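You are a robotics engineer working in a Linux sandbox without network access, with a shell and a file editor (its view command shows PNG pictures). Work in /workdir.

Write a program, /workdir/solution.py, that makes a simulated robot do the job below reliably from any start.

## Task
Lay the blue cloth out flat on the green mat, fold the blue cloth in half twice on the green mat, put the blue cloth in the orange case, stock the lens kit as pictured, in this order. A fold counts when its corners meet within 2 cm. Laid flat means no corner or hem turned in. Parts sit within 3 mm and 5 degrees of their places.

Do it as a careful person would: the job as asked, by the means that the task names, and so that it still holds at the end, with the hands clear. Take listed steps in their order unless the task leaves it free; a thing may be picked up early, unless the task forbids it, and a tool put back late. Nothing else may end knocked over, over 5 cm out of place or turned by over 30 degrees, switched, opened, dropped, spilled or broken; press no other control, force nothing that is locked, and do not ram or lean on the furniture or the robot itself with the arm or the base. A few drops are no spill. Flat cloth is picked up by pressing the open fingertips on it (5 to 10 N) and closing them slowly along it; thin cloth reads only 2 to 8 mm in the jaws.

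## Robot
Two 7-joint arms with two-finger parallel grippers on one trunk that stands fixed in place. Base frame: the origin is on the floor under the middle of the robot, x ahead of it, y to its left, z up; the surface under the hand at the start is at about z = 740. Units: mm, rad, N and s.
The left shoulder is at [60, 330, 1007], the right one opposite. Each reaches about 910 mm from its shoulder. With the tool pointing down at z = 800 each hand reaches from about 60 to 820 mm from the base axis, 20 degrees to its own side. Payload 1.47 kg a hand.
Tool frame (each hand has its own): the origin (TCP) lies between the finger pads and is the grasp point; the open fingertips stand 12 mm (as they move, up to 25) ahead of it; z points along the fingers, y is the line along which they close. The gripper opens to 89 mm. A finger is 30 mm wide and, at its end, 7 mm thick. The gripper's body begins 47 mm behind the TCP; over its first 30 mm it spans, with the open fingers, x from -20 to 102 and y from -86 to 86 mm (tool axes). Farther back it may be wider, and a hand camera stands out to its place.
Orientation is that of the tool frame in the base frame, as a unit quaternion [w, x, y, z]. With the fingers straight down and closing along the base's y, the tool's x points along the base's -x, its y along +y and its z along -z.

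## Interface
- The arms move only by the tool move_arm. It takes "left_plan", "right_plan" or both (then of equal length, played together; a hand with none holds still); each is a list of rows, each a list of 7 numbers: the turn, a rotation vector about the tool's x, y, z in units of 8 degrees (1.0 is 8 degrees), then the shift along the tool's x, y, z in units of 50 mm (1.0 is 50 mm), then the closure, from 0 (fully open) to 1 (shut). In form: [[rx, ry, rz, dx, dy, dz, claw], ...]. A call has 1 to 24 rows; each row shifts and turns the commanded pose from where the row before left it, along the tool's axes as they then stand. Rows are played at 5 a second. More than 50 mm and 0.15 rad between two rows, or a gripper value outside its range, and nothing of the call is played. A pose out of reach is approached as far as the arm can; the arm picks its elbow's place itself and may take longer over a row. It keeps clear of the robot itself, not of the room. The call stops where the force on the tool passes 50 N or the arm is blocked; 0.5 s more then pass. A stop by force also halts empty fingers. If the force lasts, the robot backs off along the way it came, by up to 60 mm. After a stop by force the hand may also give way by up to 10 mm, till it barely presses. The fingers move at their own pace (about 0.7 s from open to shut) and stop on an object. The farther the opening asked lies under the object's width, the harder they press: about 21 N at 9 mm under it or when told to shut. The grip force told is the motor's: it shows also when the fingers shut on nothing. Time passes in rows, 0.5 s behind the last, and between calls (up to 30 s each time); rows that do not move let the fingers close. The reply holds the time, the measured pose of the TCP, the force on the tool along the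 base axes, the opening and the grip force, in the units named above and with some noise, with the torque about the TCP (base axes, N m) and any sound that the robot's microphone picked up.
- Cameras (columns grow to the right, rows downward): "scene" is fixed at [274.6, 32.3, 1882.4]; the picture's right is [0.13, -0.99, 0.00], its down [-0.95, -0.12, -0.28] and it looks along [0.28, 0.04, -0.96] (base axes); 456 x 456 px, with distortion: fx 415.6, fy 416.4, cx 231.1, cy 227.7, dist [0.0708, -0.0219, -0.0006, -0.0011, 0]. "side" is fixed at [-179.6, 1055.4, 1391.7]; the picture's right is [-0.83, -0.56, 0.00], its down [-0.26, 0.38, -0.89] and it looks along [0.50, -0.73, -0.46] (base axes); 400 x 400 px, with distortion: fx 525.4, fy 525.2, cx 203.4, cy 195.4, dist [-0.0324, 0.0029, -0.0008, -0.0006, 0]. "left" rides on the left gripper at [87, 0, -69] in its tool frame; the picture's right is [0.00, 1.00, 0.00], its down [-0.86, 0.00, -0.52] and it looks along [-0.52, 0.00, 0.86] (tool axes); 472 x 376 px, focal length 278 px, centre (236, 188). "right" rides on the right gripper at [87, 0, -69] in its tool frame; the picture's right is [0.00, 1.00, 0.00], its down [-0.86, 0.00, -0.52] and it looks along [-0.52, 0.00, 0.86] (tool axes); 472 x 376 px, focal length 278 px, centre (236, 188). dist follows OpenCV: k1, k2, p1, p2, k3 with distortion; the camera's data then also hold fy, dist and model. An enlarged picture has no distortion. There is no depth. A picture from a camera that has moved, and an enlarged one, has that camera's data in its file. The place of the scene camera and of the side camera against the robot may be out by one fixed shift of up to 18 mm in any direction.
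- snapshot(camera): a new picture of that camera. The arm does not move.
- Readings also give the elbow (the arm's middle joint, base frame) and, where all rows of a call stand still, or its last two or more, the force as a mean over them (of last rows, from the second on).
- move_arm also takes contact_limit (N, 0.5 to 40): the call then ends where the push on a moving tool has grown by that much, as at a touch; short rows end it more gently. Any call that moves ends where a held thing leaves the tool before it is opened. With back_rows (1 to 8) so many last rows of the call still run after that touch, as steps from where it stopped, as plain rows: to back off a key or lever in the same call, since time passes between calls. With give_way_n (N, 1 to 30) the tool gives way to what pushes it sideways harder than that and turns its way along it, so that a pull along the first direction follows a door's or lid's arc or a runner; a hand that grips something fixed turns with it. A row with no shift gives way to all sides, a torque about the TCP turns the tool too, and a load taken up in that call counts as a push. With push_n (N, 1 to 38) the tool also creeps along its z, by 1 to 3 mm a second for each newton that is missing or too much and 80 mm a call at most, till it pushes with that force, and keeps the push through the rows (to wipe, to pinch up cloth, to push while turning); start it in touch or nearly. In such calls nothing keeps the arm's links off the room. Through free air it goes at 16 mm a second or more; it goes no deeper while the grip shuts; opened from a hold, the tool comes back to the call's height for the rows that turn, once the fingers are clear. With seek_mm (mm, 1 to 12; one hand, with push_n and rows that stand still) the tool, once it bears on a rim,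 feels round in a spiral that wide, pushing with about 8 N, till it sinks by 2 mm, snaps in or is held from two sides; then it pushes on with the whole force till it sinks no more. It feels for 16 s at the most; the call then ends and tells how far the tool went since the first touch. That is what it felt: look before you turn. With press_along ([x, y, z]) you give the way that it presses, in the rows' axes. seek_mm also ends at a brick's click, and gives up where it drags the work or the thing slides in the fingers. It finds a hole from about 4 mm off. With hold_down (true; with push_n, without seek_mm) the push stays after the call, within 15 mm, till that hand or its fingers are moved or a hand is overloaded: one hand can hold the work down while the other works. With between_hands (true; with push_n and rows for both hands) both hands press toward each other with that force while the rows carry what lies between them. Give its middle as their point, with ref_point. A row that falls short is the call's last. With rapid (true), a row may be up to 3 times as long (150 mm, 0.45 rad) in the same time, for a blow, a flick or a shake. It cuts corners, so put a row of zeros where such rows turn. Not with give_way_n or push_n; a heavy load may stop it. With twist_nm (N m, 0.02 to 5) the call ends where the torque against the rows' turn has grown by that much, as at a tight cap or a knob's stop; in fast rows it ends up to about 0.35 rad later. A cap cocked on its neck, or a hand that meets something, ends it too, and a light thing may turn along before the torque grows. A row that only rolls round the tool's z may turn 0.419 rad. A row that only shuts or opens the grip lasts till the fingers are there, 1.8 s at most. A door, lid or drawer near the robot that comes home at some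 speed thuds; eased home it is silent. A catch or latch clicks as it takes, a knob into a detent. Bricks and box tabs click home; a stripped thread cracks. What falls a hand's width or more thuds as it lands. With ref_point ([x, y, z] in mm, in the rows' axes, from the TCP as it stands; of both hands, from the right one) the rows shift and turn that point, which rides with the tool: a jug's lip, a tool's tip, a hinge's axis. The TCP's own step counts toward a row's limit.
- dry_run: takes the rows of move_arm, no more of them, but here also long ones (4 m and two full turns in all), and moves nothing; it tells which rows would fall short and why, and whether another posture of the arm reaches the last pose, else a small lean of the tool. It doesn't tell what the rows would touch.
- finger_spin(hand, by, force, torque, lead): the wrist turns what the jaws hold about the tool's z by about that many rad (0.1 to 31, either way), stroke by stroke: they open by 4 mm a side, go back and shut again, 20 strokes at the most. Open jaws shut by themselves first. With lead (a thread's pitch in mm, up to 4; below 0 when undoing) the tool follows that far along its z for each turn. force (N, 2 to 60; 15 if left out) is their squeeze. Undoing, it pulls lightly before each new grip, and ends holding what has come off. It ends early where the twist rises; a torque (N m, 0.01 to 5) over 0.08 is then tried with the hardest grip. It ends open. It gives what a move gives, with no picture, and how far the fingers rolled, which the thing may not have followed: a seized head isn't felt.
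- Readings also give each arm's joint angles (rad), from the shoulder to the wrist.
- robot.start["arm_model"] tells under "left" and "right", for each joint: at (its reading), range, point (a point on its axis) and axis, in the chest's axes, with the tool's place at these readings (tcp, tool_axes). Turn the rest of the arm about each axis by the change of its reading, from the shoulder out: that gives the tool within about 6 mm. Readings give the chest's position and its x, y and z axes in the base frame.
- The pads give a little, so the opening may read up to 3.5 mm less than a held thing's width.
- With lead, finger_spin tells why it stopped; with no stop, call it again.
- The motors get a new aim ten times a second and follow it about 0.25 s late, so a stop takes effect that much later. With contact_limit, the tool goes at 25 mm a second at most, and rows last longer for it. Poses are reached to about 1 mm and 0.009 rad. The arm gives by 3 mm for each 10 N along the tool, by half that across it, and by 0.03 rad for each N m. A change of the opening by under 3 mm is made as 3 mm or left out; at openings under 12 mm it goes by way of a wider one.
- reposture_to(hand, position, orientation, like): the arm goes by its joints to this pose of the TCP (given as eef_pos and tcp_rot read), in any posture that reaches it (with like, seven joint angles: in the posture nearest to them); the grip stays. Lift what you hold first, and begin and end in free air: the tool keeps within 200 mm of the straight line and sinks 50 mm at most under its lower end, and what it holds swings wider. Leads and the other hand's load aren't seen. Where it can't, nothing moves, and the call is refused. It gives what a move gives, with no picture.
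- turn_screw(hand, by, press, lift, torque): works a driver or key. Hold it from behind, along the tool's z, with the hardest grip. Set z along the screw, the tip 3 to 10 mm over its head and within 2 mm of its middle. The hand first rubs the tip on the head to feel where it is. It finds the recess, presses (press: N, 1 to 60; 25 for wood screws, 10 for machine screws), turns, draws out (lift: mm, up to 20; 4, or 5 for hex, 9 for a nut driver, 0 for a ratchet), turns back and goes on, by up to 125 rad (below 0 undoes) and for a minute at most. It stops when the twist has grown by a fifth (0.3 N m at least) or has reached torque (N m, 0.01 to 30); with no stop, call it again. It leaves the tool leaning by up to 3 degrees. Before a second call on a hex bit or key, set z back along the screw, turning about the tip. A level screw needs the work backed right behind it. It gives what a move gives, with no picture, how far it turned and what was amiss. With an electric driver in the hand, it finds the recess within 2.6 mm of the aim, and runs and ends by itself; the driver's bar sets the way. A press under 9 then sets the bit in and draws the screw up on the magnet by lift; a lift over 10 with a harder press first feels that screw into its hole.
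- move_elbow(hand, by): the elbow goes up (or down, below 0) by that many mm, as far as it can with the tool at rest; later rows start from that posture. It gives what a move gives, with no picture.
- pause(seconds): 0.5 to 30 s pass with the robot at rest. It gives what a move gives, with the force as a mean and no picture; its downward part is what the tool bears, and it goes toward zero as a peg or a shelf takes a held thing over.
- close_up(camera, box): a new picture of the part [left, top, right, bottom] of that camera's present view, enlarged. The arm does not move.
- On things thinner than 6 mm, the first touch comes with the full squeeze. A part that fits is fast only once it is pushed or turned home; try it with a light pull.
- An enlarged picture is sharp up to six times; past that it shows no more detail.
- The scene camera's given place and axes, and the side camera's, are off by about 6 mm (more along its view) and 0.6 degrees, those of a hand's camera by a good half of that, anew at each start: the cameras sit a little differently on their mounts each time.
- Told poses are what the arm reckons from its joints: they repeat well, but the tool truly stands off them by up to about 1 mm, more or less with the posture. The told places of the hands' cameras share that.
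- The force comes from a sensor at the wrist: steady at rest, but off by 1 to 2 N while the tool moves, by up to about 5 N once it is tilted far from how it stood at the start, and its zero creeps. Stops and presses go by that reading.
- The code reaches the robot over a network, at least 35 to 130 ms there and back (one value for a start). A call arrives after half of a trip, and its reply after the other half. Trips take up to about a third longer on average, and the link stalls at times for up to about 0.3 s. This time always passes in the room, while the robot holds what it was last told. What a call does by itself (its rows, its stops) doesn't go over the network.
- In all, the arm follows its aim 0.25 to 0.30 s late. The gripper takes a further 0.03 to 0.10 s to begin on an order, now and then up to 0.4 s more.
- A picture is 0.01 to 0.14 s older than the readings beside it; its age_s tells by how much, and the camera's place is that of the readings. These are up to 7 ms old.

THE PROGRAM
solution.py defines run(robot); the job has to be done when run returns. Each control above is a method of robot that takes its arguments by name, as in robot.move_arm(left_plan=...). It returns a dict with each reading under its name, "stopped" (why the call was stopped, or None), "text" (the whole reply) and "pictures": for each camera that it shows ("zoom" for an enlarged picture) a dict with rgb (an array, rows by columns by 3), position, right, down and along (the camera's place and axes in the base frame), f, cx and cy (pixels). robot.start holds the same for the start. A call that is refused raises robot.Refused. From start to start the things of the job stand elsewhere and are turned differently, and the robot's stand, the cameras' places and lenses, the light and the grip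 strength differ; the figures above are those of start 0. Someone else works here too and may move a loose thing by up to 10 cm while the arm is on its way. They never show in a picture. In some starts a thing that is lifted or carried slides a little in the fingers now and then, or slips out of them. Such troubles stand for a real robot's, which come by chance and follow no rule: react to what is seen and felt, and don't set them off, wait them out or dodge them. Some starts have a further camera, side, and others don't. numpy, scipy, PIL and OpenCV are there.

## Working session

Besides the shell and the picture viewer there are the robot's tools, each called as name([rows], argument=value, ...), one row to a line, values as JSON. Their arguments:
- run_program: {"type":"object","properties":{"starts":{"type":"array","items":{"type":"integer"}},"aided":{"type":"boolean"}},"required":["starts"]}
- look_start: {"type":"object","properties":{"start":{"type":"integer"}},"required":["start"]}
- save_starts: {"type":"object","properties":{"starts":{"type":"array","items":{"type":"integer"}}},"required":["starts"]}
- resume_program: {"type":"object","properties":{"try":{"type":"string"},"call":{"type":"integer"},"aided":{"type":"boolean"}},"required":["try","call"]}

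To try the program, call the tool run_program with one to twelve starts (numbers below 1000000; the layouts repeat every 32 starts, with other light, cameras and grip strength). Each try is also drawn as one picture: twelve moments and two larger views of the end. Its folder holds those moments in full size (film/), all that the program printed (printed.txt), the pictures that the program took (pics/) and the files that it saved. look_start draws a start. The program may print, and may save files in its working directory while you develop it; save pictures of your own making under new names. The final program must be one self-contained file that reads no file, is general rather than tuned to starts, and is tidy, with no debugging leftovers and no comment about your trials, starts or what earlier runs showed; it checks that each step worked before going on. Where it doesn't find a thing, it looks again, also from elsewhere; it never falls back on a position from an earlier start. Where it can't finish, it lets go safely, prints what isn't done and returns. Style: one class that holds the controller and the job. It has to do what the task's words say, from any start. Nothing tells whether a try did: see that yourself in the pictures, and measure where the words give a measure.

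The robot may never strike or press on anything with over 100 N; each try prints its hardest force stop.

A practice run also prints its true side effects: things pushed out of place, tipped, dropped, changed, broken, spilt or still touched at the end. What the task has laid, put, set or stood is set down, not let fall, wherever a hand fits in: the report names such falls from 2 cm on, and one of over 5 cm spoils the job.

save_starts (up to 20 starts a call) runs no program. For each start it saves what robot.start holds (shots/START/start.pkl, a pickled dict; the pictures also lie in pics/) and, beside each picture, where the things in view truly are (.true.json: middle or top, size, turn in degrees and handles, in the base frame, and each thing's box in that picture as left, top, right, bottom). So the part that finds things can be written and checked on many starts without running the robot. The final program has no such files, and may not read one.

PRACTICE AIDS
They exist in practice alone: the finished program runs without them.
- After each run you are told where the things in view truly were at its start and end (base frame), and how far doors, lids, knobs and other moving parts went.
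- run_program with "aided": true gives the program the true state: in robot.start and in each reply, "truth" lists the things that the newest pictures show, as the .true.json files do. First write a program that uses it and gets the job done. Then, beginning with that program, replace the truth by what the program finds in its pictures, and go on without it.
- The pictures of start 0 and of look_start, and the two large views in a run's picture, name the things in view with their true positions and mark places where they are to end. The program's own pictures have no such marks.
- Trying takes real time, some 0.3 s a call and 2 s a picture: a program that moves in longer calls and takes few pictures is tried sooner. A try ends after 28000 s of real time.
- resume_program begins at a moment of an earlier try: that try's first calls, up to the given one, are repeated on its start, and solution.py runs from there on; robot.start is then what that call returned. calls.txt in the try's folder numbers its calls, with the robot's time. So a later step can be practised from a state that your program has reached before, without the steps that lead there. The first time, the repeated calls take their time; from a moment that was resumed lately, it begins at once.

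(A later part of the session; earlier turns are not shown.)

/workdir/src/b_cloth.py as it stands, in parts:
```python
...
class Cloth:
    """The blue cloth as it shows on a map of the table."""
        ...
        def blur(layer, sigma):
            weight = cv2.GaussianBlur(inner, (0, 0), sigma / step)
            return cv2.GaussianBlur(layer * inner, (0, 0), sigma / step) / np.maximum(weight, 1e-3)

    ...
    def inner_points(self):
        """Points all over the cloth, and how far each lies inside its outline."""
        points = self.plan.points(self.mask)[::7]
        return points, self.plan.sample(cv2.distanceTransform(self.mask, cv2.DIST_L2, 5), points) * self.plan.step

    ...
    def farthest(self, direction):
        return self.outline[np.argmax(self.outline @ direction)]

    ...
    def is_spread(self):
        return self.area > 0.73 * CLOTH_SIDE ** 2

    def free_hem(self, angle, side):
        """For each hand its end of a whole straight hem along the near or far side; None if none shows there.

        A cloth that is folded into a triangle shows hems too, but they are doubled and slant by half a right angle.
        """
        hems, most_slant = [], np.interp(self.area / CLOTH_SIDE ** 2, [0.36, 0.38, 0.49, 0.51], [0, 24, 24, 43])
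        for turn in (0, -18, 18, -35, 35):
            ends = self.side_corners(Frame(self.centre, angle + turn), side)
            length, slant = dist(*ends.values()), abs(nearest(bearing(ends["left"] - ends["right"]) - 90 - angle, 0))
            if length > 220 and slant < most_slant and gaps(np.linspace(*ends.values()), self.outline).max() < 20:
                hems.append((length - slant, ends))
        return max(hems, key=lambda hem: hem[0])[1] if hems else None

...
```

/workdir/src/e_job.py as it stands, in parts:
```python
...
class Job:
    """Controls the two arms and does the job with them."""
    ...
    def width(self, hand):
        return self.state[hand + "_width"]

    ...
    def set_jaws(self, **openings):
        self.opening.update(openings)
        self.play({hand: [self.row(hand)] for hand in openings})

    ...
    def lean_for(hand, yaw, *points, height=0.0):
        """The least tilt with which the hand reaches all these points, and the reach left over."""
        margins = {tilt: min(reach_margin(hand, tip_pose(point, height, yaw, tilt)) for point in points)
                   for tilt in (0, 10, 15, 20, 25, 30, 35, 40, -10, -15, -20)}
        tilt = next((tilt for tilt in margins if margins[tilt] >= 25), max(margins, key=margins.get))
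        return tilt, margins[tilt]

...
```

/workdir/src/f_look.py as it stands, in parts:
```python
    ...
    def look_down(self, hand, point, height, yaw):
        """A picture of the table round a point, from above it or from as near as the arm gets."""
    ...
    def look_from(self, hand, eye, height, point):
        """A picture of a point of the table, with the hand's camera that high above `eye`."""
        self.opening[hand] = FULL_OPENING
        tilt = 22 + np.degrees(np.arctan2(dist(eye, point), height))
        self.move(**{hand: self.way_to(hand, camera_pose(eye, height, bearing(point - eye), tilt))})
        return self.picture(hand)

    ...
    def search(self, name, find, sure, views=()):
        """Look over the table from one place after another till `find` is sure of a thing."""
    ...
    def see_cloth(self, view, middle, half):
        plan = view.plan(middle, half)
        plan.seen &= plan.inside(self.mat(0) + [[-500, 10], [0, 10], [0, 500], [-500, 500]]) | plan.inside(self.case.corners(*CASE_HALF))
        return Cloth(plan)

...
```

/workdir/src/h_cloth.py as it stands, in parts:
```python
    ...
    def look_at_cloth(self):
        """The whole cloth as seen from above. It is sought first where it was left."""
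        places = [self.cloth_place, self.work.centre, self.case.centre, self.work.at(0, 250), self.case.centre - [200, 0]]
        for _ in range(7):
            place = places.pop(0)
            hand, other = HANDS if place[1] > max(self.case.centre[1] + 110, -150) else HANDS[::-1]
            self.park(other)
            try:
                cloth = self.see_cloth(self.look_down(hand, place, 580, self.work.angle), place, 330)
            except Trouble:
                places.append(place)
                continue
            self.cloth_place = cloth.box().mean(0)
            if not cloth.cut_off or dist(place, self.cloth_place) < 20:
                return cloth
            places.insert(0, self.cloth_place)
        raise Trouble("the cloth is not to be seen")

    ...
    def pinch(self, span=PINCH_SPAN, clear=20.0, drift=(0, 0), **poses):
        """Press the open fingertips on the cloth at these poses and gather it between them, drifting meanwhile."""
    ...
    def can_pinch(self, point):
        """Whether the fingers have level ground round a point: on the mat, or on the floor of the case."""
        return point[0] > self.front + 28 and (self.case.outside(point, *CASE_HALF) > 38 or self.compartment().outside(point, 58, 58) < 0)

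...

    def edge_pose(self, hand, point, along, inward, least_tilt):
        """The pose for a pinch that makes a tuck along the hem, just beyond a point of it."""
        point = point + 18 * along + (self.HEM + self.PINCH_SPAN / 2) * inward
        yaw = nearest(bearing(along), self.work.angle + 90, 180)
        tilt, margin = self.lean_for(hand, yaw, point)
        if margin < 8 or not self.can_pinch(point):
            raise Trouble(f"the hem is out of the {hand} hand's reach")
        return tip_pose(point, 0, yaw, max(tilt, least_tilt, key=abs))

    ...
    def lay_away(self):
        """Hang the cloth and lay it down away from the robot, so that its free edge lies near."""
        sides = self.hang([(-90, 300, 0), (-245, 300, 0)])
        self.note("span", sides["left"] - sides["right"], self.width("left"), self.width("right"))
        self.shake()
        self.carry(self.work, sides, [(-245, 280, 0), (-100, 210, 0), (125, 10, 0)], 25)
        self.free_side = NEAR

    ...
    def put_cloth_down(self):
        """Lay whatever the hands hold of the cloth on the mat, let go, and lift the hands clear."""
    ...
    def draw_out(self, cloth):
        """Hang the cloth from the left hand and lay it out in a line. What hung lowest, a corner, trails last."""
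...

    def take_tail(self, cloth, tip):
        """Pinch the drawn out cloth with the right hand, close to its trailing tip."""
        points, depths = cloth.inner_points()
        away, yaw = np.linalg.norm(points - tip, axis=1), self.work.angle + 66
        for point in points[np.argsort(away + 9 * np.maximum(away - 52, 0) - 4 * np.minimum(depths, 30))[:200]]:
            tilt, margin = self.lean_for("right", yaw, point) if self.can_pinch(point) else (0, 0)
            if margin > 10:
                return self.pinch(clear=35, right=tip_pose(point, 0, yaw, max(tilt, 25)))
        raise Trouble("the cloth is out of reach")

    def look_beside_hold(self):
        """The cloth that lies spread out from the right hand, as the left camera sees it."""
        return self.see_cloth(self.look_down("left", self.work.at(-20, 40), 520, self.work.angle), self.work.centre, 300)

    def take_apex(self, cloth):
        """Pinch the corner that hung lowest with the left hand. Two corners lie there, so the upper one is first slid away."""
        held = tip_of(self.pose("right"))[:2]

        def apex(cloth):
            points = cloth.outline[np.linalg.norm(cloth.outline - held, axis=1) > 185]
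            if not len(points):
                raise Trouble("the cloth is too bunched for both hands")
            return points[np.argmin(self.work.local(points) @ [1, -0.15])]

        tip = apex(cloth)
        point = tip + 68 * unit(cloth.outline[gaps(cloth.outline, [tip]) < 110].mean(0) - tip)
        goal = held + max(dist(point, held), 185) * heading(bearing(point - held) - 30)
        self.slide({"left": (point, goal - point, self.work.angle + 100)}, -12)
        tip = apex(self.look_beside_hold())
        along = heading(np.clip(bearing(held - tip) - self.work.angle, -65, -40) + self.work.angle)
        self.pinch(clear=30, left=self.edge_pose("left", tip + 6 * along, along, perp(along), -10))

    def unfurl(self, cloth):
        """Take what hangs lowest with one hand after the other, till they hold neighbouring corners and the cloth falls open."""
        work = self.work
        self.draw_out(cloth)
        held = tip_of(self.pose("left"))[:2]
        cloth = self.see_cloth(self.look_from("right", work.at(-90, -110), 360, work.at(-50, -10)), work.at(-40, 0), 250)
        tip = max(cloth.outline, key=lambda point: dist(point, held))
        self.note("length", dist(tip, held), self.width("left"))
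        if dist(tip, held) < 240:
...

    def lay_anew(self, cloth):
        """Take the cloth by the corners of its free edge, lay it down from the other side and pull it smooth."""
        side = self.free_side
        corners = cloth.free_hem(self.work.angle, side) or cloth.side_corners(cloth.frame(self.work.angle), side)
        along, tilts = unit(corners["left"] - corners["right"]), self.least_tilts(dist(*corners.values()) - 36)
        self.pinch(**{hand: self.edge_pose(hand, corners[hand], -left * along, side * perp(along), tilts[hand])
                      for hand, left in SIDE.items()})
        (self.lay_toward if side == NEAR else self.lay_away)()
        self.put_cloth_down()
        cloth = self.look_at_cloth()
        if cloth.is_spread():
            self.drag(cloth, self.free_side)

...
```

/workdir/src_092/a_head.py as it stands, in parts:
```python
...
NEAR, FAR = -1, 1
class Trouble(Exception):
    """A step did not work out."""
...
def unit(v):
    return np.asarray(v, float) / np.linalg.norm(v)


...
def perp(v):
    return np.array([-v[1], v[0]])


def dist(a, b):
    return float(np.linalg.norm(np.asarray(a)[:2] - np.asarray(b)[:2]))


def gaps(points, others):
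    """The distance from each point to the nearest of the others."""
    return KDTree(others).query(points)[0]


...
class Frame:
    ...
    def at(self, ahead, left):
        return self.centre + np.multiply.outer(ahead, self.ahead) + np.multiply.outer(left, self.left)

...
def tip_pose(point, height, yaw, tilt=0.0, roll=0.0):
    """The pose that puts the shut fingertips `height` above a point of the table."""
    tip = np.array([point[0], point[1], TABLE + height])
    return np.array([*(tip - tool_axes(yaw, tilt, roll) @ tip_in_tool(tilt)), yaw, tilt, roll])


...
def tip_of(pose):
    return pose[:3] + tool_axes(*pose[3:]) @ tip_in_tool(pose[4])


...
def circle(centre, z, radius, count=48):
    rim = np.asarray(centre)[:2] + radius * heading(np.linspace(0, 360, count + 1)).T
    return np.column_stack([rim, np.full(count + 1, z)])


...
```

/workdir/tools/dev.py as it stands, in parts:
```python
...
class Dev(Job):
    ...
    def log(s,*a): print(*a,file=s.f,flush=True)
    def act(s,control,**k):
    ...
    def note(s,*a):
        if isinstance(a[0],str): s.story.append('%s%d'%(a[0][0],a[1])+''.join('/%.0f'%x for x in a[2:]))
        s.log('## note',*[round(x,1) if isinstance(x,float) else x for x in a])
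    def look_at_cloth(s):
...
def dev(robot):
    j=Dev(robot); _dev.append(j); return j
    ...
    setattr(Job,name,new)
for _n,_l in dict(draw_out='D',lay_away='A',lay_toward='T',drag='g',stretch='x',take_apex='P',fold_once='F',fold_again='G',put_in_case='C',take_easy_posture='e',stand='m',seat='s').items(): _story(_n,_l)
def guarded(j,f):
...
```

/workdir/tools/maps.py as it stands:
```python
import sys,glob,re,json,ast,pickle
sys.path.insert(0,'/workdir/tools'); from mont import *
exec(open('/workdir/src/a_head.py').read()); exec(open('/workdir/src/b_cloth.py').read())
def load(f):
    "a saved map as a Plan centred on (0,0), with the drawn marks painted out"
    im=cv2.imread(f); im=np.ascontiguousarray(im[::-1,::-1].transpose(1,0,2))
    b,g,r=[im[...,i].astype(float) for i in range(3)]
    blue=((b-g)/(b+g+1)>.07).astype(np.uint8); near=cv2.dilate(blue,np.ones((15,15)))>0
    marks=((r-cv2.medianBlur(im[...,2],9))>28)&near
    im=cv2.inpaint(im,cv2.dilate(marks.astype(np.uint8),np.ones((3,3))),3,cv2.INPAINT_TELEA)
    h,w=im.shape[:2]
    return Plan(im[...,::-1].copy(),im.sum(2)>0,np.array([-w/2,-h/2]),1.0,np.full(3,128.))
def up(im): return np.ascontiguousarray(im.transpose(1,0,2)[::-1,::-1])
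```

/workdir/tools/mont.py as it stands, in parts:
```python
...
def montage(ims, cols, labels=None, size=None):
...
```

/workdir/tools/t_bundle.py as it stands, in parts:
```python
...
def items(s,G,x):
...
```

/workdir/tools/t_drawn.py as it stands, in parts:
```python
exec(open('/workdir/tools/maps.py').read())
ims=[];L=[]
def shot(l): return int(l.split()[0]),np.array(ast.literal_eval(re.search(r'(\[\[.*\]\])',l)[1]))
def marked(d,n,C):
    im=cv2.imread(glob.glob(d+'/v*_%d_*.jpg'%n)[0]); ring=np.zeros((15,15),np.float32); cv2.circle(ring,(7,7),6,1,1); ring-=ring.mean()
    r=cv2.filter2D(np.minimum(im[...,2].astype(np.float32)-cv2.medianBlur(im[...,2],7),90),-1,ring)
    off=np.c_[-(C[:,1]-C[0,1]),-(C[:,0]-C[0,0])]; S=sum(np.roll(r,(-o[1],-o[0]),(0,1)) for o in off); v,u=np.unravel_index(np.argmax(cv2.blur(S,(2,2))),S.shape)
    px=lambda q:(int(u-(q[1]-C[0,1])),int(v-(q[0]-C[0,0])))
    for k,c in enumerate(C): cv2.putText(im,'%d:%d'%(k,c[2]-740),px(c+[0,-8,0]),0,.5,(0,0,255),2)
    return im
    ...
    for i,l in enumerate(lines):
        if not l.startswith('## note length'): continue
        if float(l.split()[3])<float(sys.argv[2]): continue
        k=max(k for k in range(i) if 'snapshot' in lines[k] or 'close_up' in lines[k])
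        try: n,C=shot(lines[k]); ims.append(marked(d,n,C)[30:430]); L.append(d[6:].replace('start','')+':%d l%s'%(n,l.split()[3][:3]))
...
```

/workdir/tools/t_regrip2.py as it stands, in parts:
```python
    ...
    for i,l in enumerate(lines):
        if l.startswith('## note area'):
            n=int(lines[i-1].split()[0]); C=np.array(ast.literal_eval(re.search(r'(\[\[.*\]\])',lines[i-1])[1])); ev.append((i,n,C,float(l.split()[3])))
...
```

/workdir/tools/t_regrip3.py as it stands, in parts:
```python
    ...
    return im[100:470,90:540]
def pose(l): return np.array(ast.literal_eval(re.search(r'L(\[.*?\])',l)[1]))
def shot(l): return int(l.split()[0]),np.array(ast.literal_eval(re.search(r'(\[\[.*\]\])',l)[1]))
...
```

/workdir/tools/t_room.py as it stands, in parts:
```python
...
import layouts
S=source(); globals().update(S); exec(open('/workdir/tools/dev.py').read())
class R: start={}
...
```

View /workdir/view/a.png

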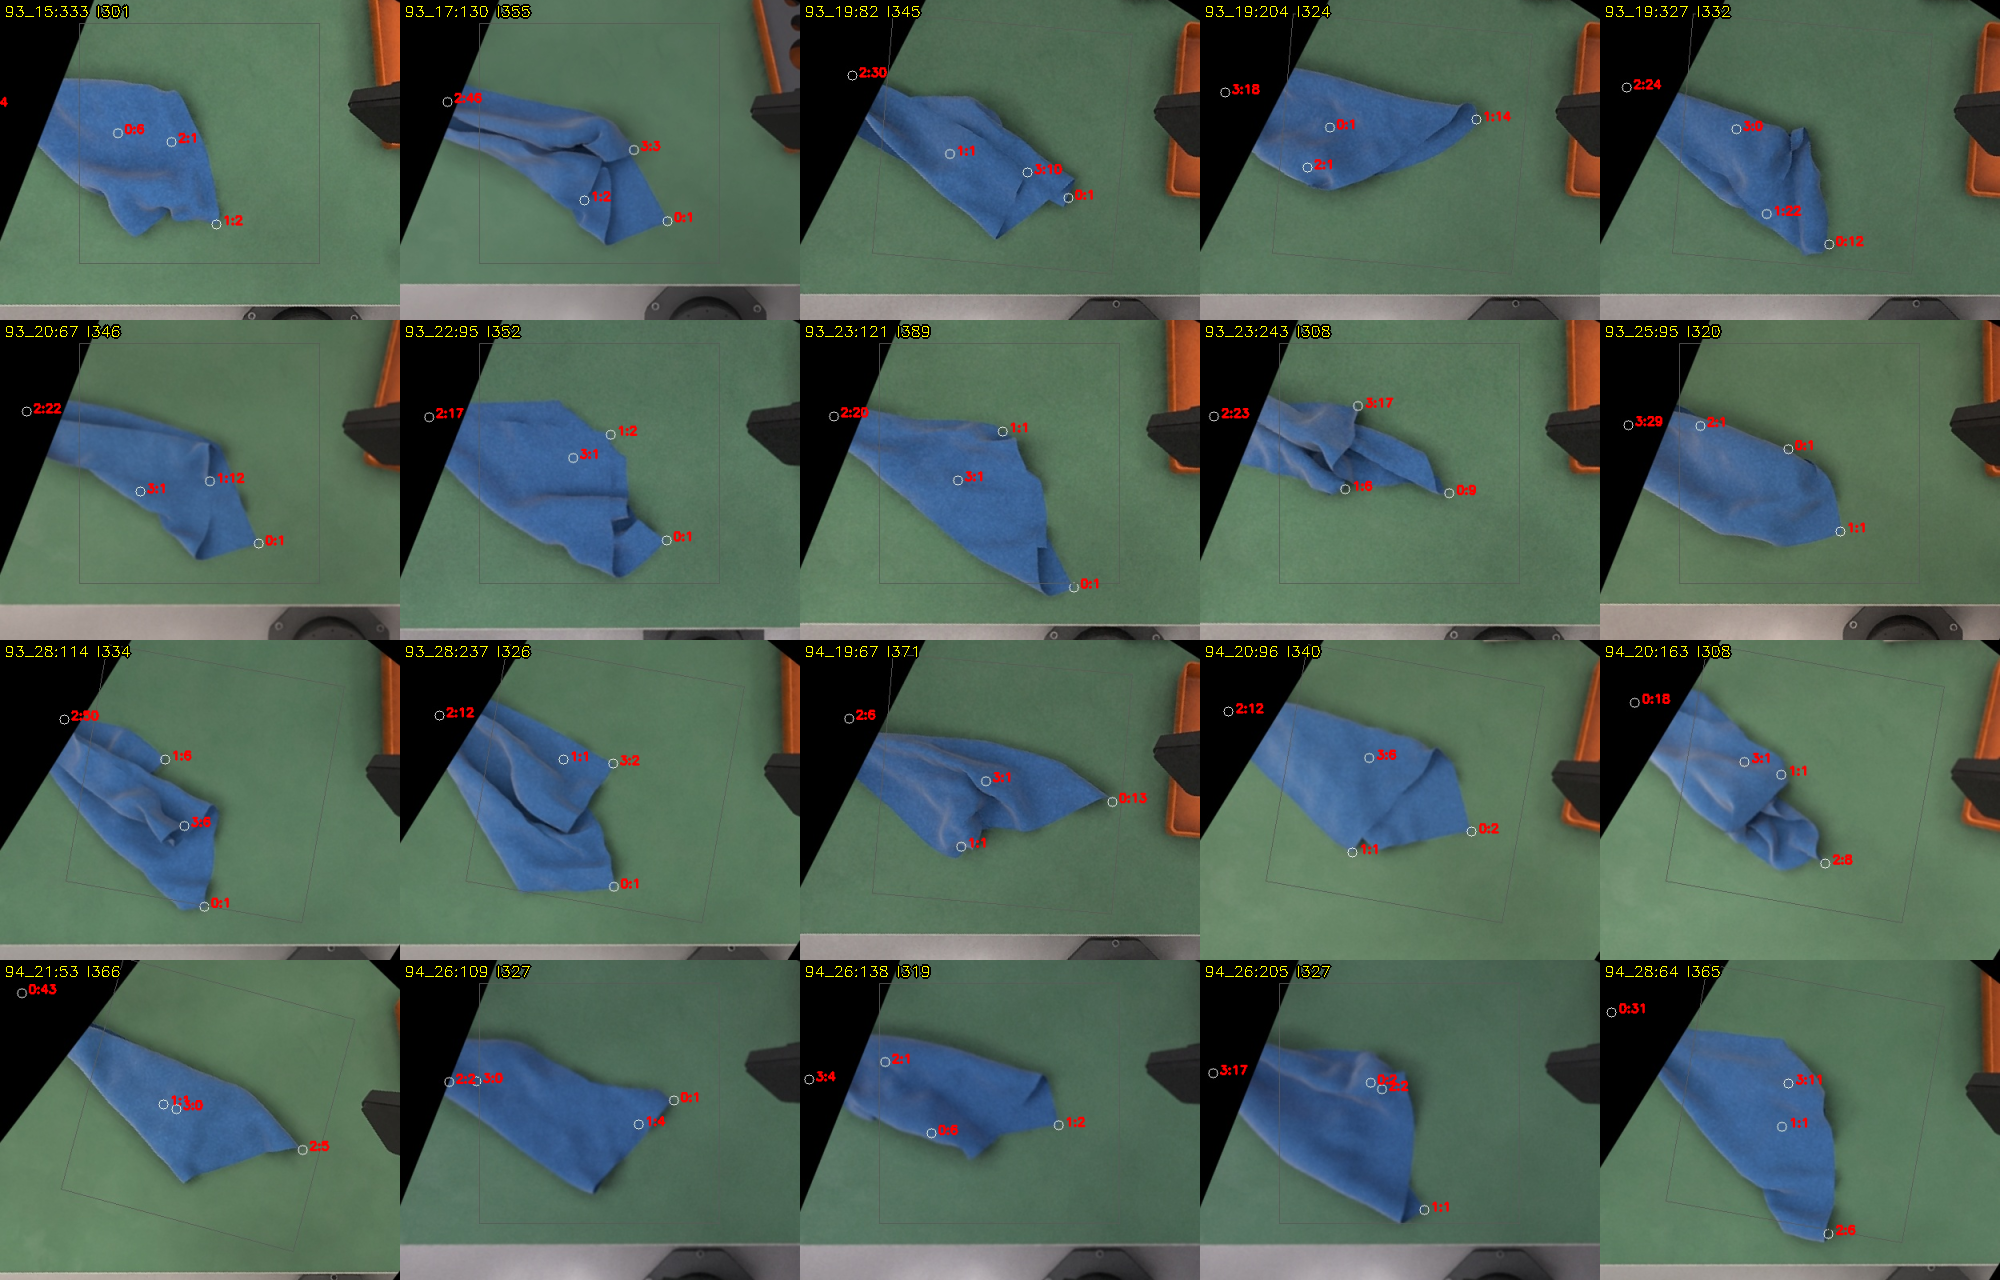

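```bash
cd /workdir && cat > tools/t_w.py <<'E'
import glob,re,sys,collections
for d in sorted(sum([glob.glob('runs/%s_*'%r) for r in sys.argv[1].split(',')],[])):
    L=open(d+'/log.txt').read().split('\n'); W=collections.defaultdict(list)
    for i,l in enumerate(L):
        m=re.search(r'move<pinch<(\w+)',l)
        if m:
            ws=re.findall(r' w([\d.]+)',l); k=m[1]
            if k in('pinch_best','take_apex') and ' L[' in l:
                a=[re.search(r'area (\d+)',x)[1] for x in L[max(i-18,0):i] if 'note area' in x][-1:]; b=[re.search(r'area (\d+)',x)[1] for x in L[i:i+20] if 'note area' in x][:1]
                if a and b and int(a[0])>=34: W['apex'].append('%s:%s>%s'%(ws[0],a[0],b[0]))
            elif k in('lay_anew','fold_once'): W['one']+=ws
            elif k in('take_anywhere',): W['any']+=ws
            elif k in('pinch_best','take_tail'): W['tail']+=ws
    print(d[5:].replace('_start','/'),*['%s %s;'%(k,' '.join(v)) for k,v in sorted(W.items())])
E
python3 tools/t_w.py 085,093,094
```

```text
085/11 any 6.0 1.9 1.9; tail 2.4 1.9;
085/12 any 0.7 2.0 2.3 2.0 2.0 3.3; apex 2.3:36>27; tail 10.9 4.3 2.3;
085/13 any 1.9; apex 2.4:41>71; one 11.5 1.9 1.9 10.4 1.9 1.9; tail 2.4;
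085/2 any 2.0; apex 2.4:42>75; one 2.0 2.0 2.4 2.0 2.0 2.0; tail 2.0;
085/4 any 1.6 2.3; apex 8.1:41>70; one 2.0 2.0 2.0 2.0 2.0 2.0 10.4 2.0; tail 2.3;
085/5 any 2.0 2.0 2.3 2.3; apex 2.0:41>56 2.0:56>37 8.5:35>60; tail 2.0 5.2 2.3;
085/7 any 2.4 2.8 2.4 4.5 3.5 2.8; tail 1.8;
085/8 any 2.8 2.4; apex 2.0:43>78; one 2.0 2.0 2.0 2.0 2.0 2.0 2.4 2.0; tail 1.6;
085/9 any 0.8 2.8 2.8 2.4; apex 2.4:40>29 2.0:36>27 10.0:39>52; tail 2.0 2.8 2.0;
093/15 any 2.3 8.2 2.0 8.6 2.0; apex 1.6:49>34 2.7:34>27 2.0:38>35 2.0:35>22 2.3:41>29; tail 1.6 2.3 2.3 3.5 2.0;
093/17 any 1.5 1.5 2.3 3.0 3.4 2.3; apex 7.2:44>59; one 2.3 1.9 1.9 1.9; tail 1.9 2.7 1.9;
093/19 any 1.6 1.9 2.9 2.6 1.9; apex 1.9:42>30 2.9:39>30 2.6:35>28 2.6:38>30; tail 3.2 1.9 2.6 6.1 2.9;
093/20 any 2.0 2.8 6.0; apex 2.0:44>32 9.6:42>69; one 2.0 2.4 2.0 2.0; tail 2.0 2.8;
093/21 any 2.7; apex 2.0:36>69; one 2.0 9.9 2.0 2.0 11.6 2.0 2.0 1.7; tail 2.0;
093/22 any 1.9; apex 1.9:47>44 2.2:44>30; one 2.2 2.2 2.2 1.9; tail 1.9;
093/23 any 1.5 2.5 2.9 2.9 3.2; apex 2.9:43>30 2.1:35>30; tail 2.1 2.5 2.9 2.5;
093/25 any 2.3 2.3 5.2 1.6; apex 10.1:38>69; one 7.6 2.0 2.3 2.9 2.0 2.0; tail 1.6 2.9 2.0 2.0;
093/26 any 2.0; one 2.0 2.0 10.4 2.0 2.4 2.0 10.8 2.0; tail 3.2;
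093/28 any 2.0 1.6 2.0; apex 2.9:41>28 2.0:38>61 2.0:36>60; one 2.0 2.9 2.3 2.0 9.2 2.3 2.0 2.0; tail 1.6 2.0 2.3;
094/19 any 1.6 2.9 1.9; apex 2.9:37>28 1.9:51>26; tail 2.9 2.6 1.9;
094/20 any 2.4 2.0 2.4 2.8; apex 2.4:36>30; tail 10.0 2.0 2.0 2.8;
094/21 any 2.0 3.1 3.7 2.0; apex 2.0:35>34 2.4:34>15; tail 2.7 1.7;
094/23
094/26 any 1.6 1.6 2.0; apex 2.8:44>32 2.4:37>56 2.0:56>28; tail 8.0 2.0 2.4;
094/28 any 0.8 2.0 1.6; apex 2.0:44>30 2.0:39>46 2.0:46>28; tail 2.3 2.3;
```

```bash
cd /workdir && cat > tools/t_area.py <<'E'
exec(open('/workdir/tools/maps.py').read())
ims=[];L=[]
def shot(l): return int(l.split()[0]),np.array(ast.literal_eval(re.search(r'(\[\[.*\]\])',l)[1]))
def marked(d,n,C):
    im=cv2.imread(glob.glob(d+'/v*_%d_*.jpg'%n)[0]); ring=np.zeros((15,15),np.float32); cv2.circle(ring,(7,7),6,1,1); ring-=ring.mean()
    r=cv2.filter2D(np.minimum(im[...,2].astype(np.float32)-cv2.medianBlur(im[...,2],7),90),-1,ring)
    off=np.c_[-(C[:,1]-C[0,1]),-(C[:,0]-C[0,0])]; S=sum(np.roll(r,(-o[1],-o[0]),(0,1)) for o in off); v,u=np.unravel_index(np.argmax(cv2.blur(S,(2,2))),S.shape)
    px=lambda q:(int(u-(q[1]-C[0,1])),int(v-(q[0]-C[0,0])))
    for k,c in enumerate(C): cv2.putText(im,'%d:%d'%(k,c[2]-740),px(c+[0,-8,0]),0,.6,(0,0,255),2)
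    return im
for d in sorted(sum([glob.glob('runs/%s_*'%r) for r in sys.argv[1].split(',')],[])):
    lines=open(d+'/log.txt').read().split('\n'); last=''
    for i,l in enumerate(lines):
        if l.startswith('## note length'): last='D'
        if not l.startswith('## note area'): continue
        a=float(l.split()[3]); prev,last=last,'%d'%a
        if not float(sys.argv[2])<=a<float(sys.argv[3]) or (len(sys.argv)>5 and (prev=='D')!=(sys.argv[5]=='D')): continue
        k=max(k for k in range(i) if 'snapshot' in lines[k] or 'close_up' in lines[k])
        try: n,C=shot(lines[k]); ims.append(marked(d,n,C)[90:510,50:550]); L.append(d[6:].replace('start','')+':%d %s>%d'%(n,prev,a))
        except Exception as e: print(e)
print(len(ims)); k=int(sys.argv[4]); cv2.imwrite('view/a.png',montage(ims[k:k+24],6,L[k:k+24],(330,278)))
E
python3 tools/t_area.py 085,093,094 43 90 0 R
```

```text
22
```

View /workdir/view/a.png

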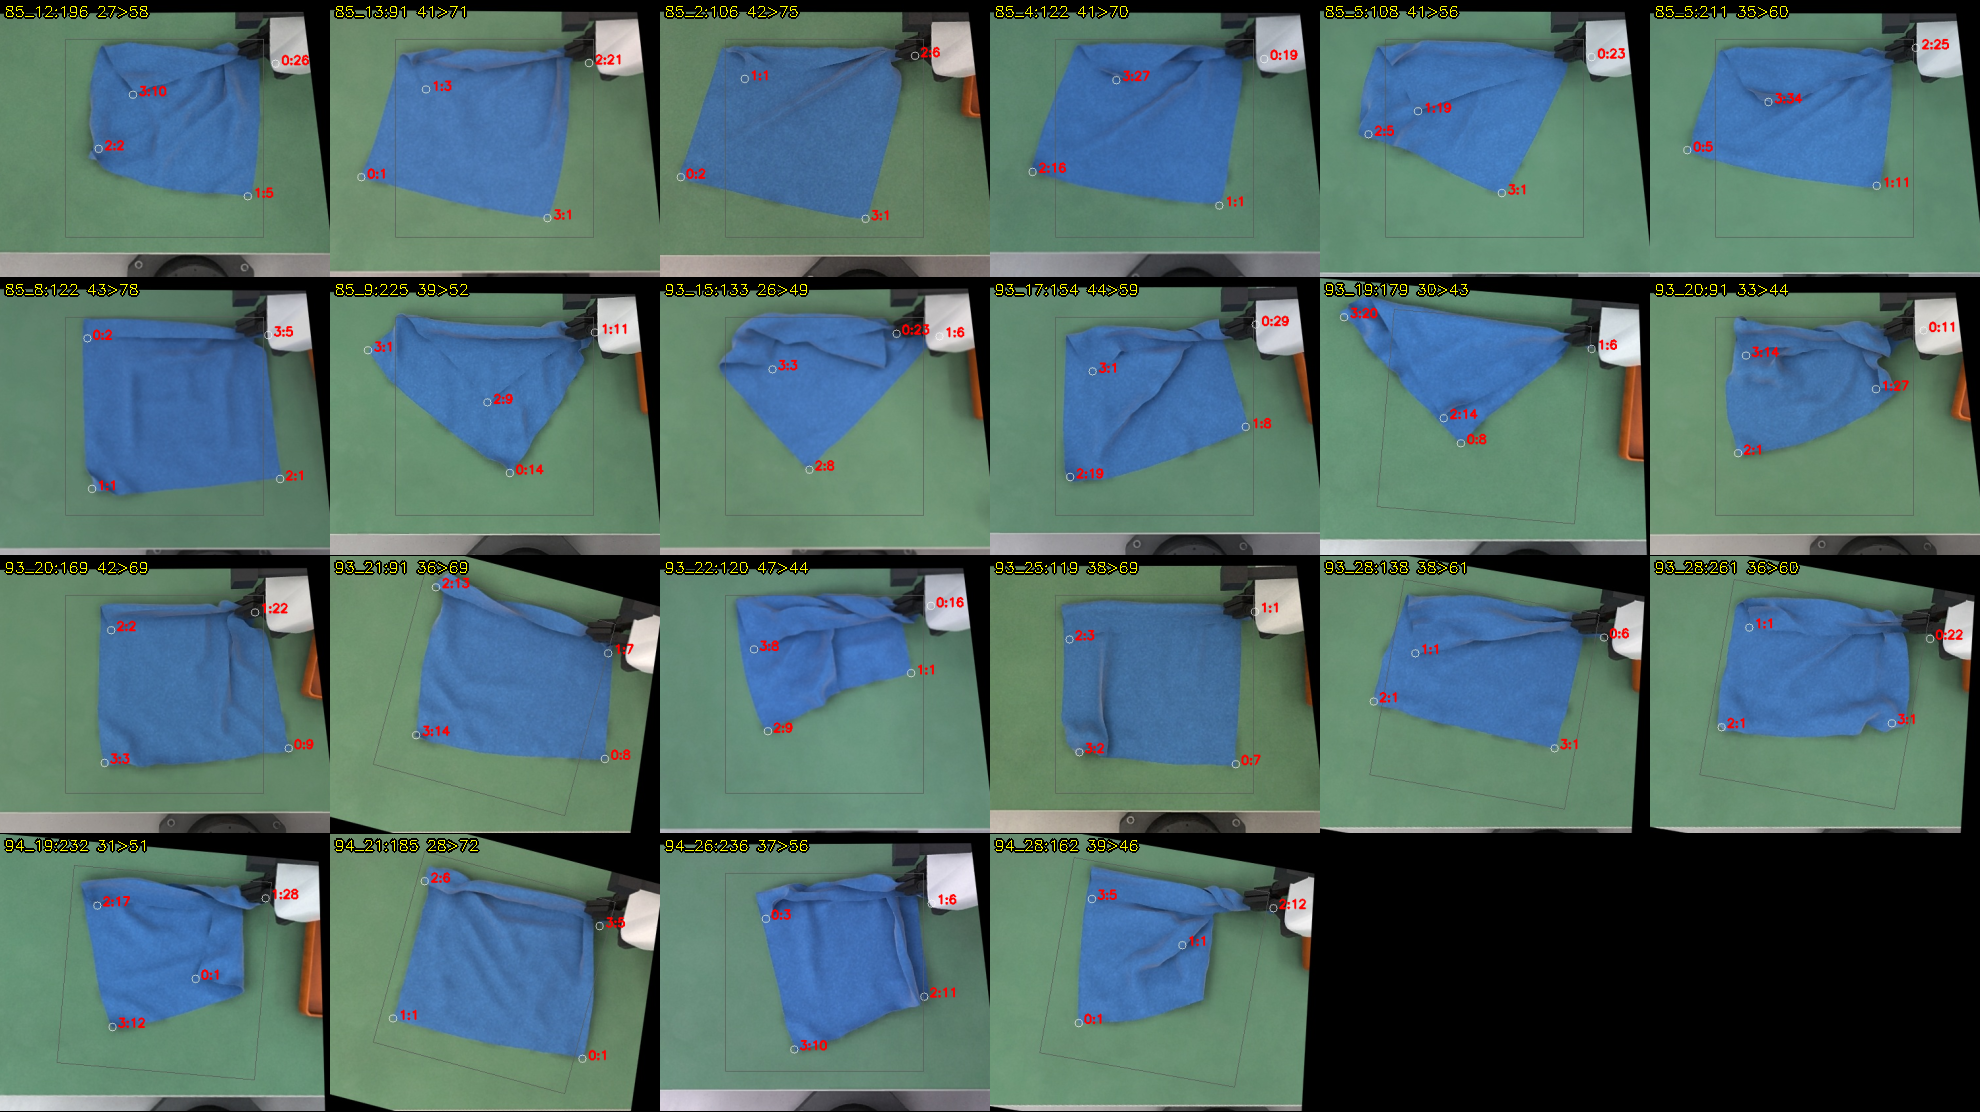

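```bash
cd /workdir && sed -i 's/ims\[k:k+24\],6,L\[k:k+24\],(330,278)/ims[k:k+NN],NC,L[k:k+NN],(1980\/\/NC,1668\/\/NC)/; s/^ims=\[\];L=\[\]/ims=[];L=[];NC=7;NN=42/' tools/t_area.py && python3 tools/t_area.py 085,093,094 0 50 8 D
```

```text
53
```

View /workdir/view/a.png

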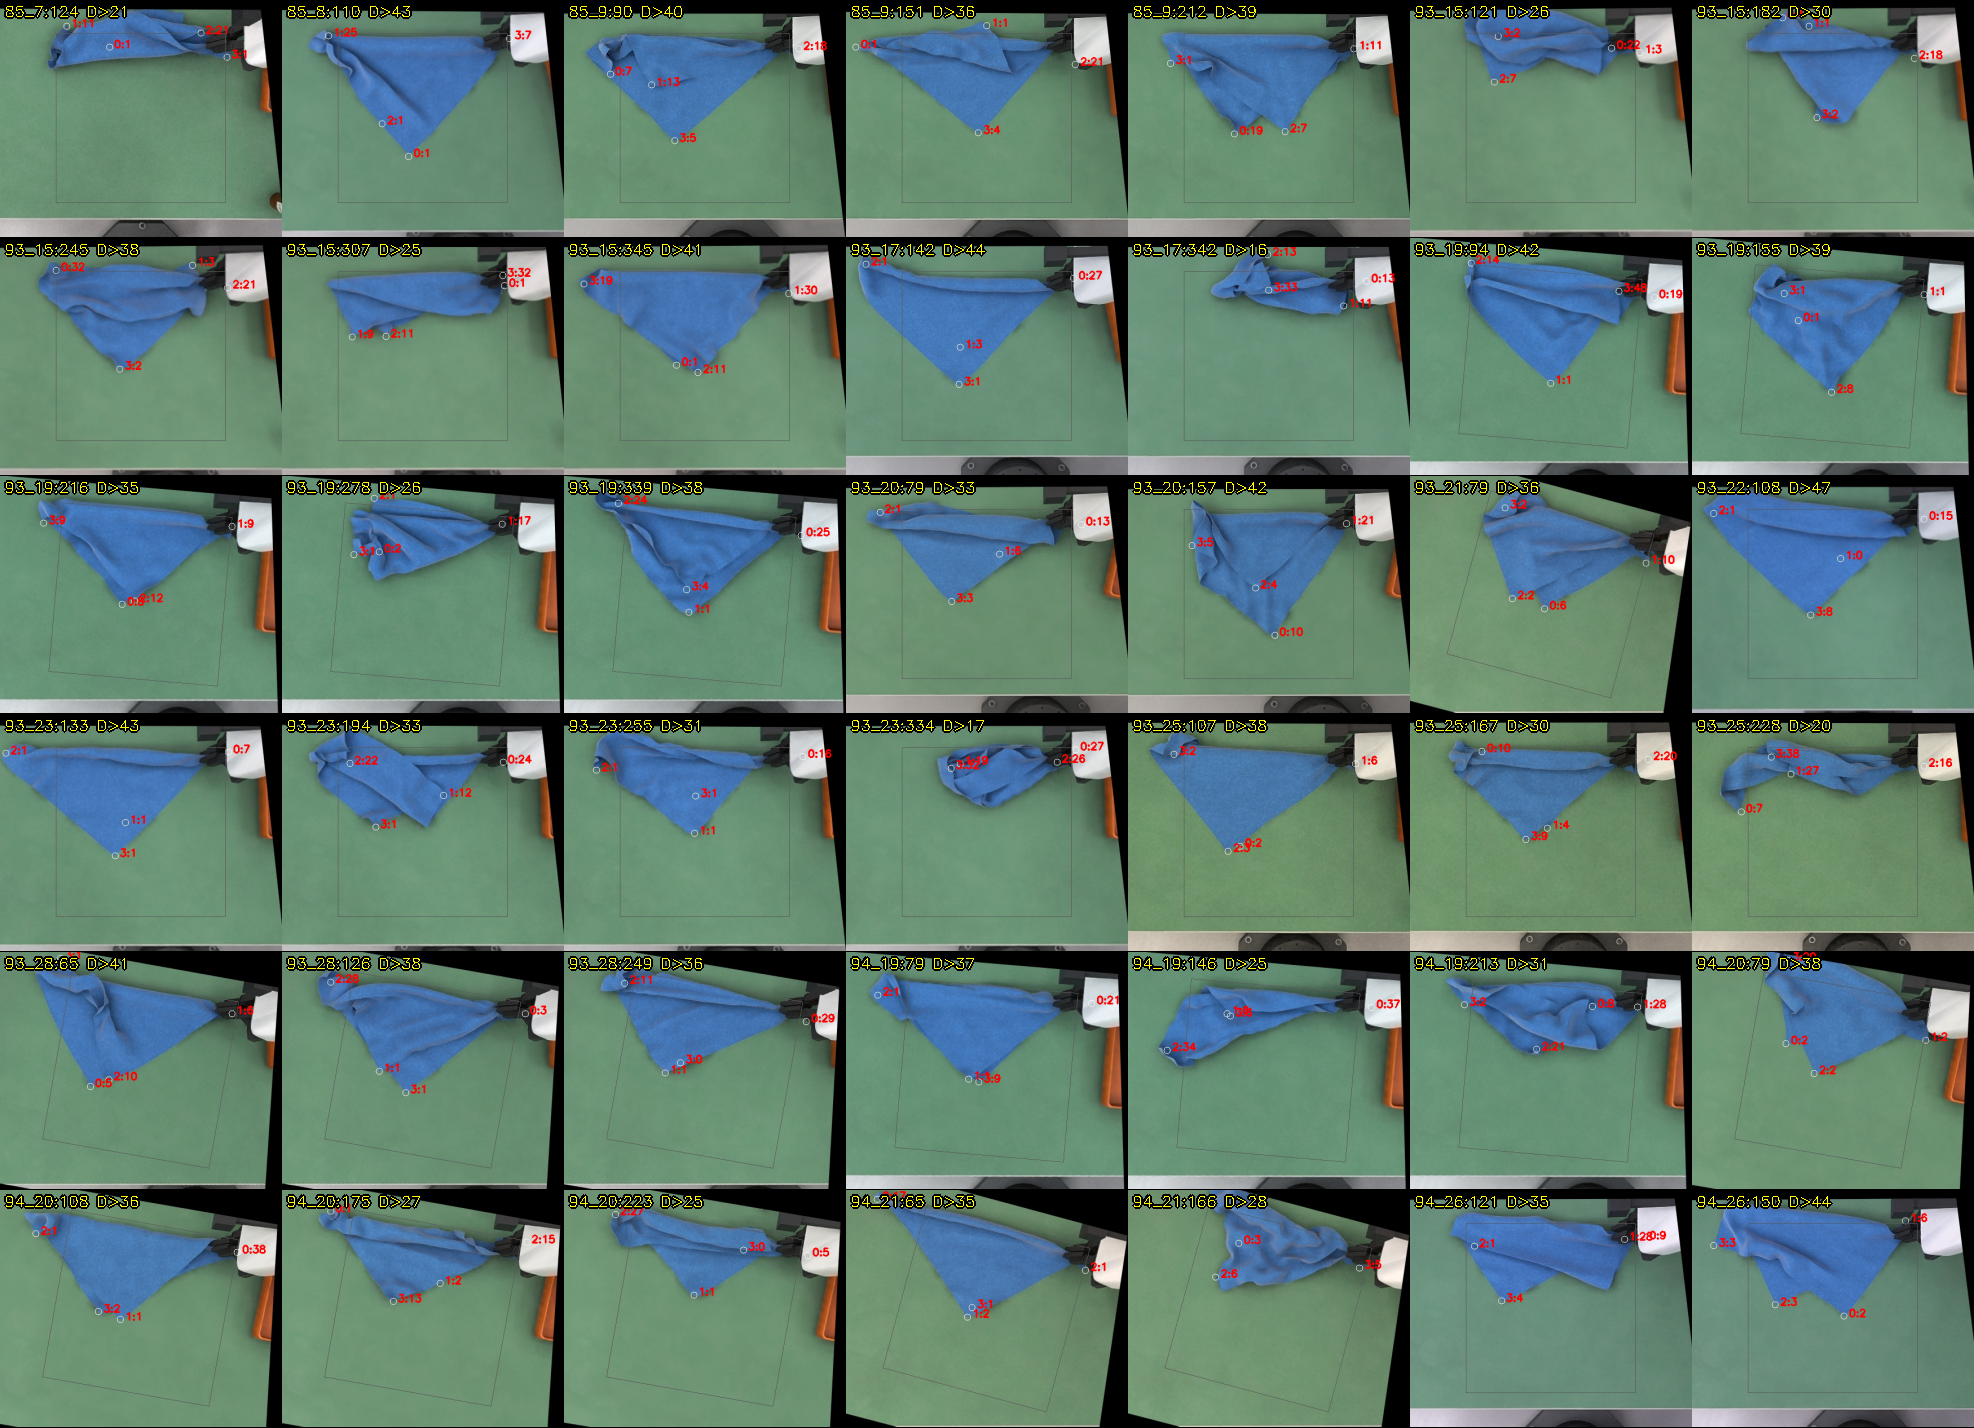

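```bash
cd /workdir && for d in runs/093_start{17,20,21,22,28} runs/085_start{2,13}; do echo $d; grep -E '^## (corners|note Frame|note clamp|fold_|put_in)' $d/log.txt | sed 's/Frame(centre=array(//g; s/np.float64//g' | cut -c1-200; done
```

```text
runs/093_start17
## fold_once
## corners [[-70, -148, 0], [-69, -141, 13], [-67, 151, 5], [-72, 148, 1]] [449.9,  62. ]), angle=-15.320041653891487) case [-309.4 -141.4]
## fold_again
## note [519.5,  42. ]), angle=-16.08303778807253) -148.9 -149.4 -24.4
## note clamp 23.0
## corners [[-62, 76, 7], [-73, 70, 1], [-59, 73, 2], [-65, 65, 1]] [466.7, 142.9]), angle=-15.470085190594943) case [-385.7 -109.9]
## put_in_case
## corners [[-55, 67, 33], [-61, 66, 32], [-54, 68, 26], [-57, 58, 27]] [ 634.9, -243.9]), angle=26.342911225716932) case [ 25.5 -16.2]
## corners [[28, -28, 1], [18, -57, 1], [-41, -41, 26], [8, 12, 1]] [510., 181.]), angle=-30.16817030167358) case [-415.1  -60.4]
runs/093_start20
## fold_once
## corners [[-68, -141, 11], [-67, -142, 10], [-69, 147, 1], [-70, 147, 3]] [450.6, 114.4]), angle=-14.431698531588715) case [-146. -192.]
## fold_again
## note [520.1,  95.9]), angle=-15.162850426115256) -149.2 -146.4 -23.1
## note clamp 20.0
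## corners [[-68, 71, 1], [-65, 75, 1], [-73, 65, 1], [-74, 68, 1]] [469.9, 189.2]), angle=-17.855106256286376) case [-223.2 -188.7]
## put_in_case
## corners [[-68, 70, 6], [-64, 73, 5], [-78, 65, 5], [-77, 68, 5]] [614.2, -78.6]), angle=-10.096797154924488) case [8.7 8.2]
runs/093_start21
## fold_once
## corners [[-71, -148, 4], [-71, -148, 3], [-71, 148, 5], [-65, 144, 11]] [496.8, 222.9]), angle=-17.685016003281923) case [-307.1  -92.7]
## fold_again
## note [564.7, 200.3]), angle=-18.262132727810766) -150.1 -146.3 -33.7
## note clamp 24.0
## corners [[-76, 61, 10], [-72, 67, 10], [-74, 61, 5], [-71, 59, 8]] [521. , 302.8]), angle=-22.330780070349505) case [-379.8  -51.5]
## put_in_case
## corners [[-69, 69, 12], [-62, 67, 13], [-75, 63, 10], [-71, 60, 13]] [653.6, -69.8]), angle=20.244797462243483) case [12.9 -3.8]
runs/093_start22
## fold_once
## corners [[-72, -154, 1], [-72, -144, 2], [-68, 149, 3], [-75, 145, 4]] [401.9,  68.2]), angle=-15.398533904256375) case [-365.3 -165. ]
## fold_again
## note [468.5,  47.1]), angle=-15.882926314745134) -149.4 -149.8 -25.8
## note clamp 30.0
## corners [[-65, 73, 1], [-71, 66, 5], [-60, 65, 1], [-70, 57, 1]] [420.4, 154.8]), angle=-15.278268780137921) case [-450.  -139.6]
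## put_in_case
## corners [[-67, 77, 5], [-78, 69, 8], [-66, 61, 5], [-77, 55, 7]] [ 591.6, -283. ]), angle=9.171499949637749) case [ 0.3 -4.6]
runs/093_start28
## fold_once
## fold_once
runs/085_start2
## fold_once
## corners [[-70, 152, 1], [-72, 143, 1], [-68, -152, -3], [-71, -144, -2]] [500.3,  65.5]), angle=-15.82228097153721) case [-181.  -212.8]
## fold_again
## note [569.1,  47.1]), angle=-15.925478720025865) -152.2 -148.9 -25.7
## corners [[-67, 69, 1], [-67, 58, 0], [-73, 74, 6], [-81, 66, 2]] [517. , 147.7]), angle=-17.123802963120987) case [-264.1 -201. ]
## put_in_case
## corners [[-65, 70, 6], [-71, 62, 5], [-70, 72, 23], [-72, 69, 25]] [ 693.1, -137.4]), angle=3.7097821292398976) case [10.4 -8.6]
runs/085_start13
## fold_once
## corners [[-72, 150, 1], [-73, 141, 1], [-69, -148, 0], [-57, -146, 4]] [401.7,  62.1]), angle=-15.14858009424583) case [-246.1 -190. ]
## fold_again
## note [469.5,  41.6]), angle=-16.534317343776934) -150.3 -145.9 -26.7
## corners [[-75, 69, 1], [-76, 59, 1], [-66, 75, 3], [-15, 62, 3]] [423.3, 137.8]), angle=-17.10333646635057) case [-323.3 -174.7]
## put_in_case
## corners [[-72, 72, 5], [-76, 67, 5], [-61, 69, 8], [-41, 77, 7]] [ 564.8, -198.9]), angle=-2.436624807650169) case [ 0.8 -6.2]
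```

```bash
cd /workdir && cp -r src src_094 && python3 - <<'E'
import re
p='src/h_cloth.py'; s=open(p).read()
a=s.index('    def take_tail'); b=s.index('    def lay_anew')
new='''    def take_tail(self, cloth, tip):
        """Pinch the drawn out cloth with the right hand, close to its trailing tip."""
        points, depths = cloth.inner_points()
        away, yaw = np.linalg.norm(points - tip, axis=1), self.work.angle + 66
        for point in points[np.argsort(away + 9 * np.maximum(away - 34, 0) - 4 * np.minimum(depths, 25))[:200]]:
            tilt, margin = self.lean_for("right", yaw, point) if self.can_pinch(point) else (0, 0)
            if margin > 10:
                return self.pinch(clear=35, right=tip_pose(point, 0, yaw, max(tilt, 22)))
        raise Trouble("the cloth is out of reach")

    def unfurl(self, cloth):
        """Take what hangs lowest with one hand after the other, till they hold neighbouring corners and the cloth falls open."""
        work = self.work
        self.draw_out(cloth)
        held = tip_of(self.pose("left"))[:2]
        cloth = self.see_cloth(self.look_from("right", work.at(-90, -110), 360, work.at(-50, -10)), work.at(-40, 0), 250)
        tip = max(cloth.outline, key=lambda point: dist(point, held))
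        self.note("length", dist(tip, held), self.width("left"))
        if dist(tip, held) < 240:
            self.cloth_place = (tip + held) / 2
            return
        self.take_tail(cloth, tip)
        for regrips_left in (2, 1, 0):
            self.lay_away()
            self.set_jaws(left=self.PINCH_SPAN + 15)
            cloth = self.see_cloth(self.look_down("left", work.at(-20, 40), 520, work.angle), work.centre, 300)
            self.note("area", cloth.area / 900)
            if cloth.is_spread() or cloth.free_hem(work.angle, NEAR):
                self.put_cloth_down()
                return self.lay_anew(self.look_at_cloth())
            held = tip_of(self.pose("right"))[:2]
            tip = cloth.farthest(0.2 * work.left - work.ahead)
            self.note("reach", dist(tip, held))
            if not regrips_left or self.width("right") > self.BUNCHED or not 205 < dist(tip, held) < 310:
                return
            along = unit(held - tip)
            self.note("P", 0)
            self.pinch(44, 30, left=self.edge_pose("left", tip, along, perp(along), 0, 44))

'''
s=s[:a]+new+s[b:]
s=s.replace('''    def edge_pose(self, hand, point, along, inward, least_tilt):''','''    def edge_pose(self, hand, point, along, inward, least_tilt, span=PINCH_SPAN):''').replace("(self.HEM + self.PINCH_SPAN / 2) * inward","(self.HEM + span / 2) * inward")
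open(p,'w').write(s)
p='src/b_cloth.py'; s=open(p).read()
s=s.replace("[0.36, 0.38, 0.49, 0.51], [0, 24, 24, 43]","[0.38, 0.42, 0.49, 0.51], [0, 27, 27, 43]").replace("length > 220 and slant < most_slant and gaps(np.linspace(*ends.values()), self.outline).max() < 20","length > 185 and slant < most_slant and gaps(np.linspace(*ends.values()), self.outline).max() < 28")
open(p,'w').write(s)
p='tools/dev.py'; s=open(p).read()
s=s.replace("take_apex='P',","")
s+='''
_hang=Job.hang
def _hang2(s,st):
    r=_hang(s,st)
    if getattr(s,'peek',0): s.act('snapshot',camera='scene')
    return r
Job.hang=_hang2
'''
open(p,'w').write(s)
E
cat > tools/t_hem2.py <<'E'
exec(open('/workdir/tools/maps.py').read())
out=[]
for d in sorted(sum([glob.glob('runs/%s_*'%r) for r in sys.argv[1].split(',')],[])):
    txt=open(d+'/log.txt').read(); lines=txt.split('\n')
    for i,l in enumerate(lines):
        if not l.startswith('## note area') or float(l.split()[3])<38: continue
        k=max(k for k in range(i) if 'close_up' in lines[k]); n=int(lines[k].split()[0])
        ang=[ast.literal_eval(re.search(r'L(\[.*?\])',x)[1])[3] for x in lines[k-3:k] if 'look_down' in x][-1]
        c=Cloth(load(glob.glob(d+'/v*_%d_*.jpg'%n)[0])); h=c.free_hem(ang,NEAR)
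        out.append('%s:%d a%d %s'%(d[6:].replace('start',''),n,c.area/900,'HEM%d'%dist(*h.values()) if h else '-'))
print('; '.join(out))
E
python3 tools/t_hem2.py 085,093,094
```

```text
85_12:196 a58 HEM249; 85_13:79 a41 HEM390; 85_13:91 a71 HEM286; 85_2:94 a42 -; 85_2:106 a74 HEM285; 85_4:110 a41 HEM362; 85_4:122 a70 HEM288; 85_5:96 a41 -; 85_5:108 a56 HEM233; 85_5:211 a60 HEM292; 85_8:110 a43 -; 85_8:122 a78 HEM281; 85_9:90 a40 -; 85_9:212 a39 -; 85_9:225 a51 HEM282; 93_15:133 a49 -; 93_15:245 a37 -; 93_15:345 a40 -; 93_17:142 a44 -; 93_17:154 a59 HEM281; 93_17:403 a58 HEM275; 93_19:94 a42 -; 93_19:155 a38 -; 93_19:179 a42 -; 93_19:339 a38 -; 93_20:91 a44 HEM253; 93_20:157 a42 -; 93_20:169 a69 HEM280; 93_21:91 a69 HEM288; 93_22:108 a47 -; 93_22:120 a44 HEM235; 93_23:133 a43 -; 93_25:107 a38 -; 93_25:119 a69 HEM254; 93_25:289 a61 HEM246; 93_26:137 a60 HEM286; 93_28:65 a41 -; 93_28:126 a38 -; 93_28:138 a61 HEM282; 93_28:261 a60 HEM276; 94_19:232 a51 HEM204; 94_20:79 a39 -; 94_21:185 a72 HEM289; 94_26:150 a44 -; 94_26:236 a56 HEM218; 94_28:76 a44 -; 94_28:143 a39 -; 94_28:162 a46 HEM189
```

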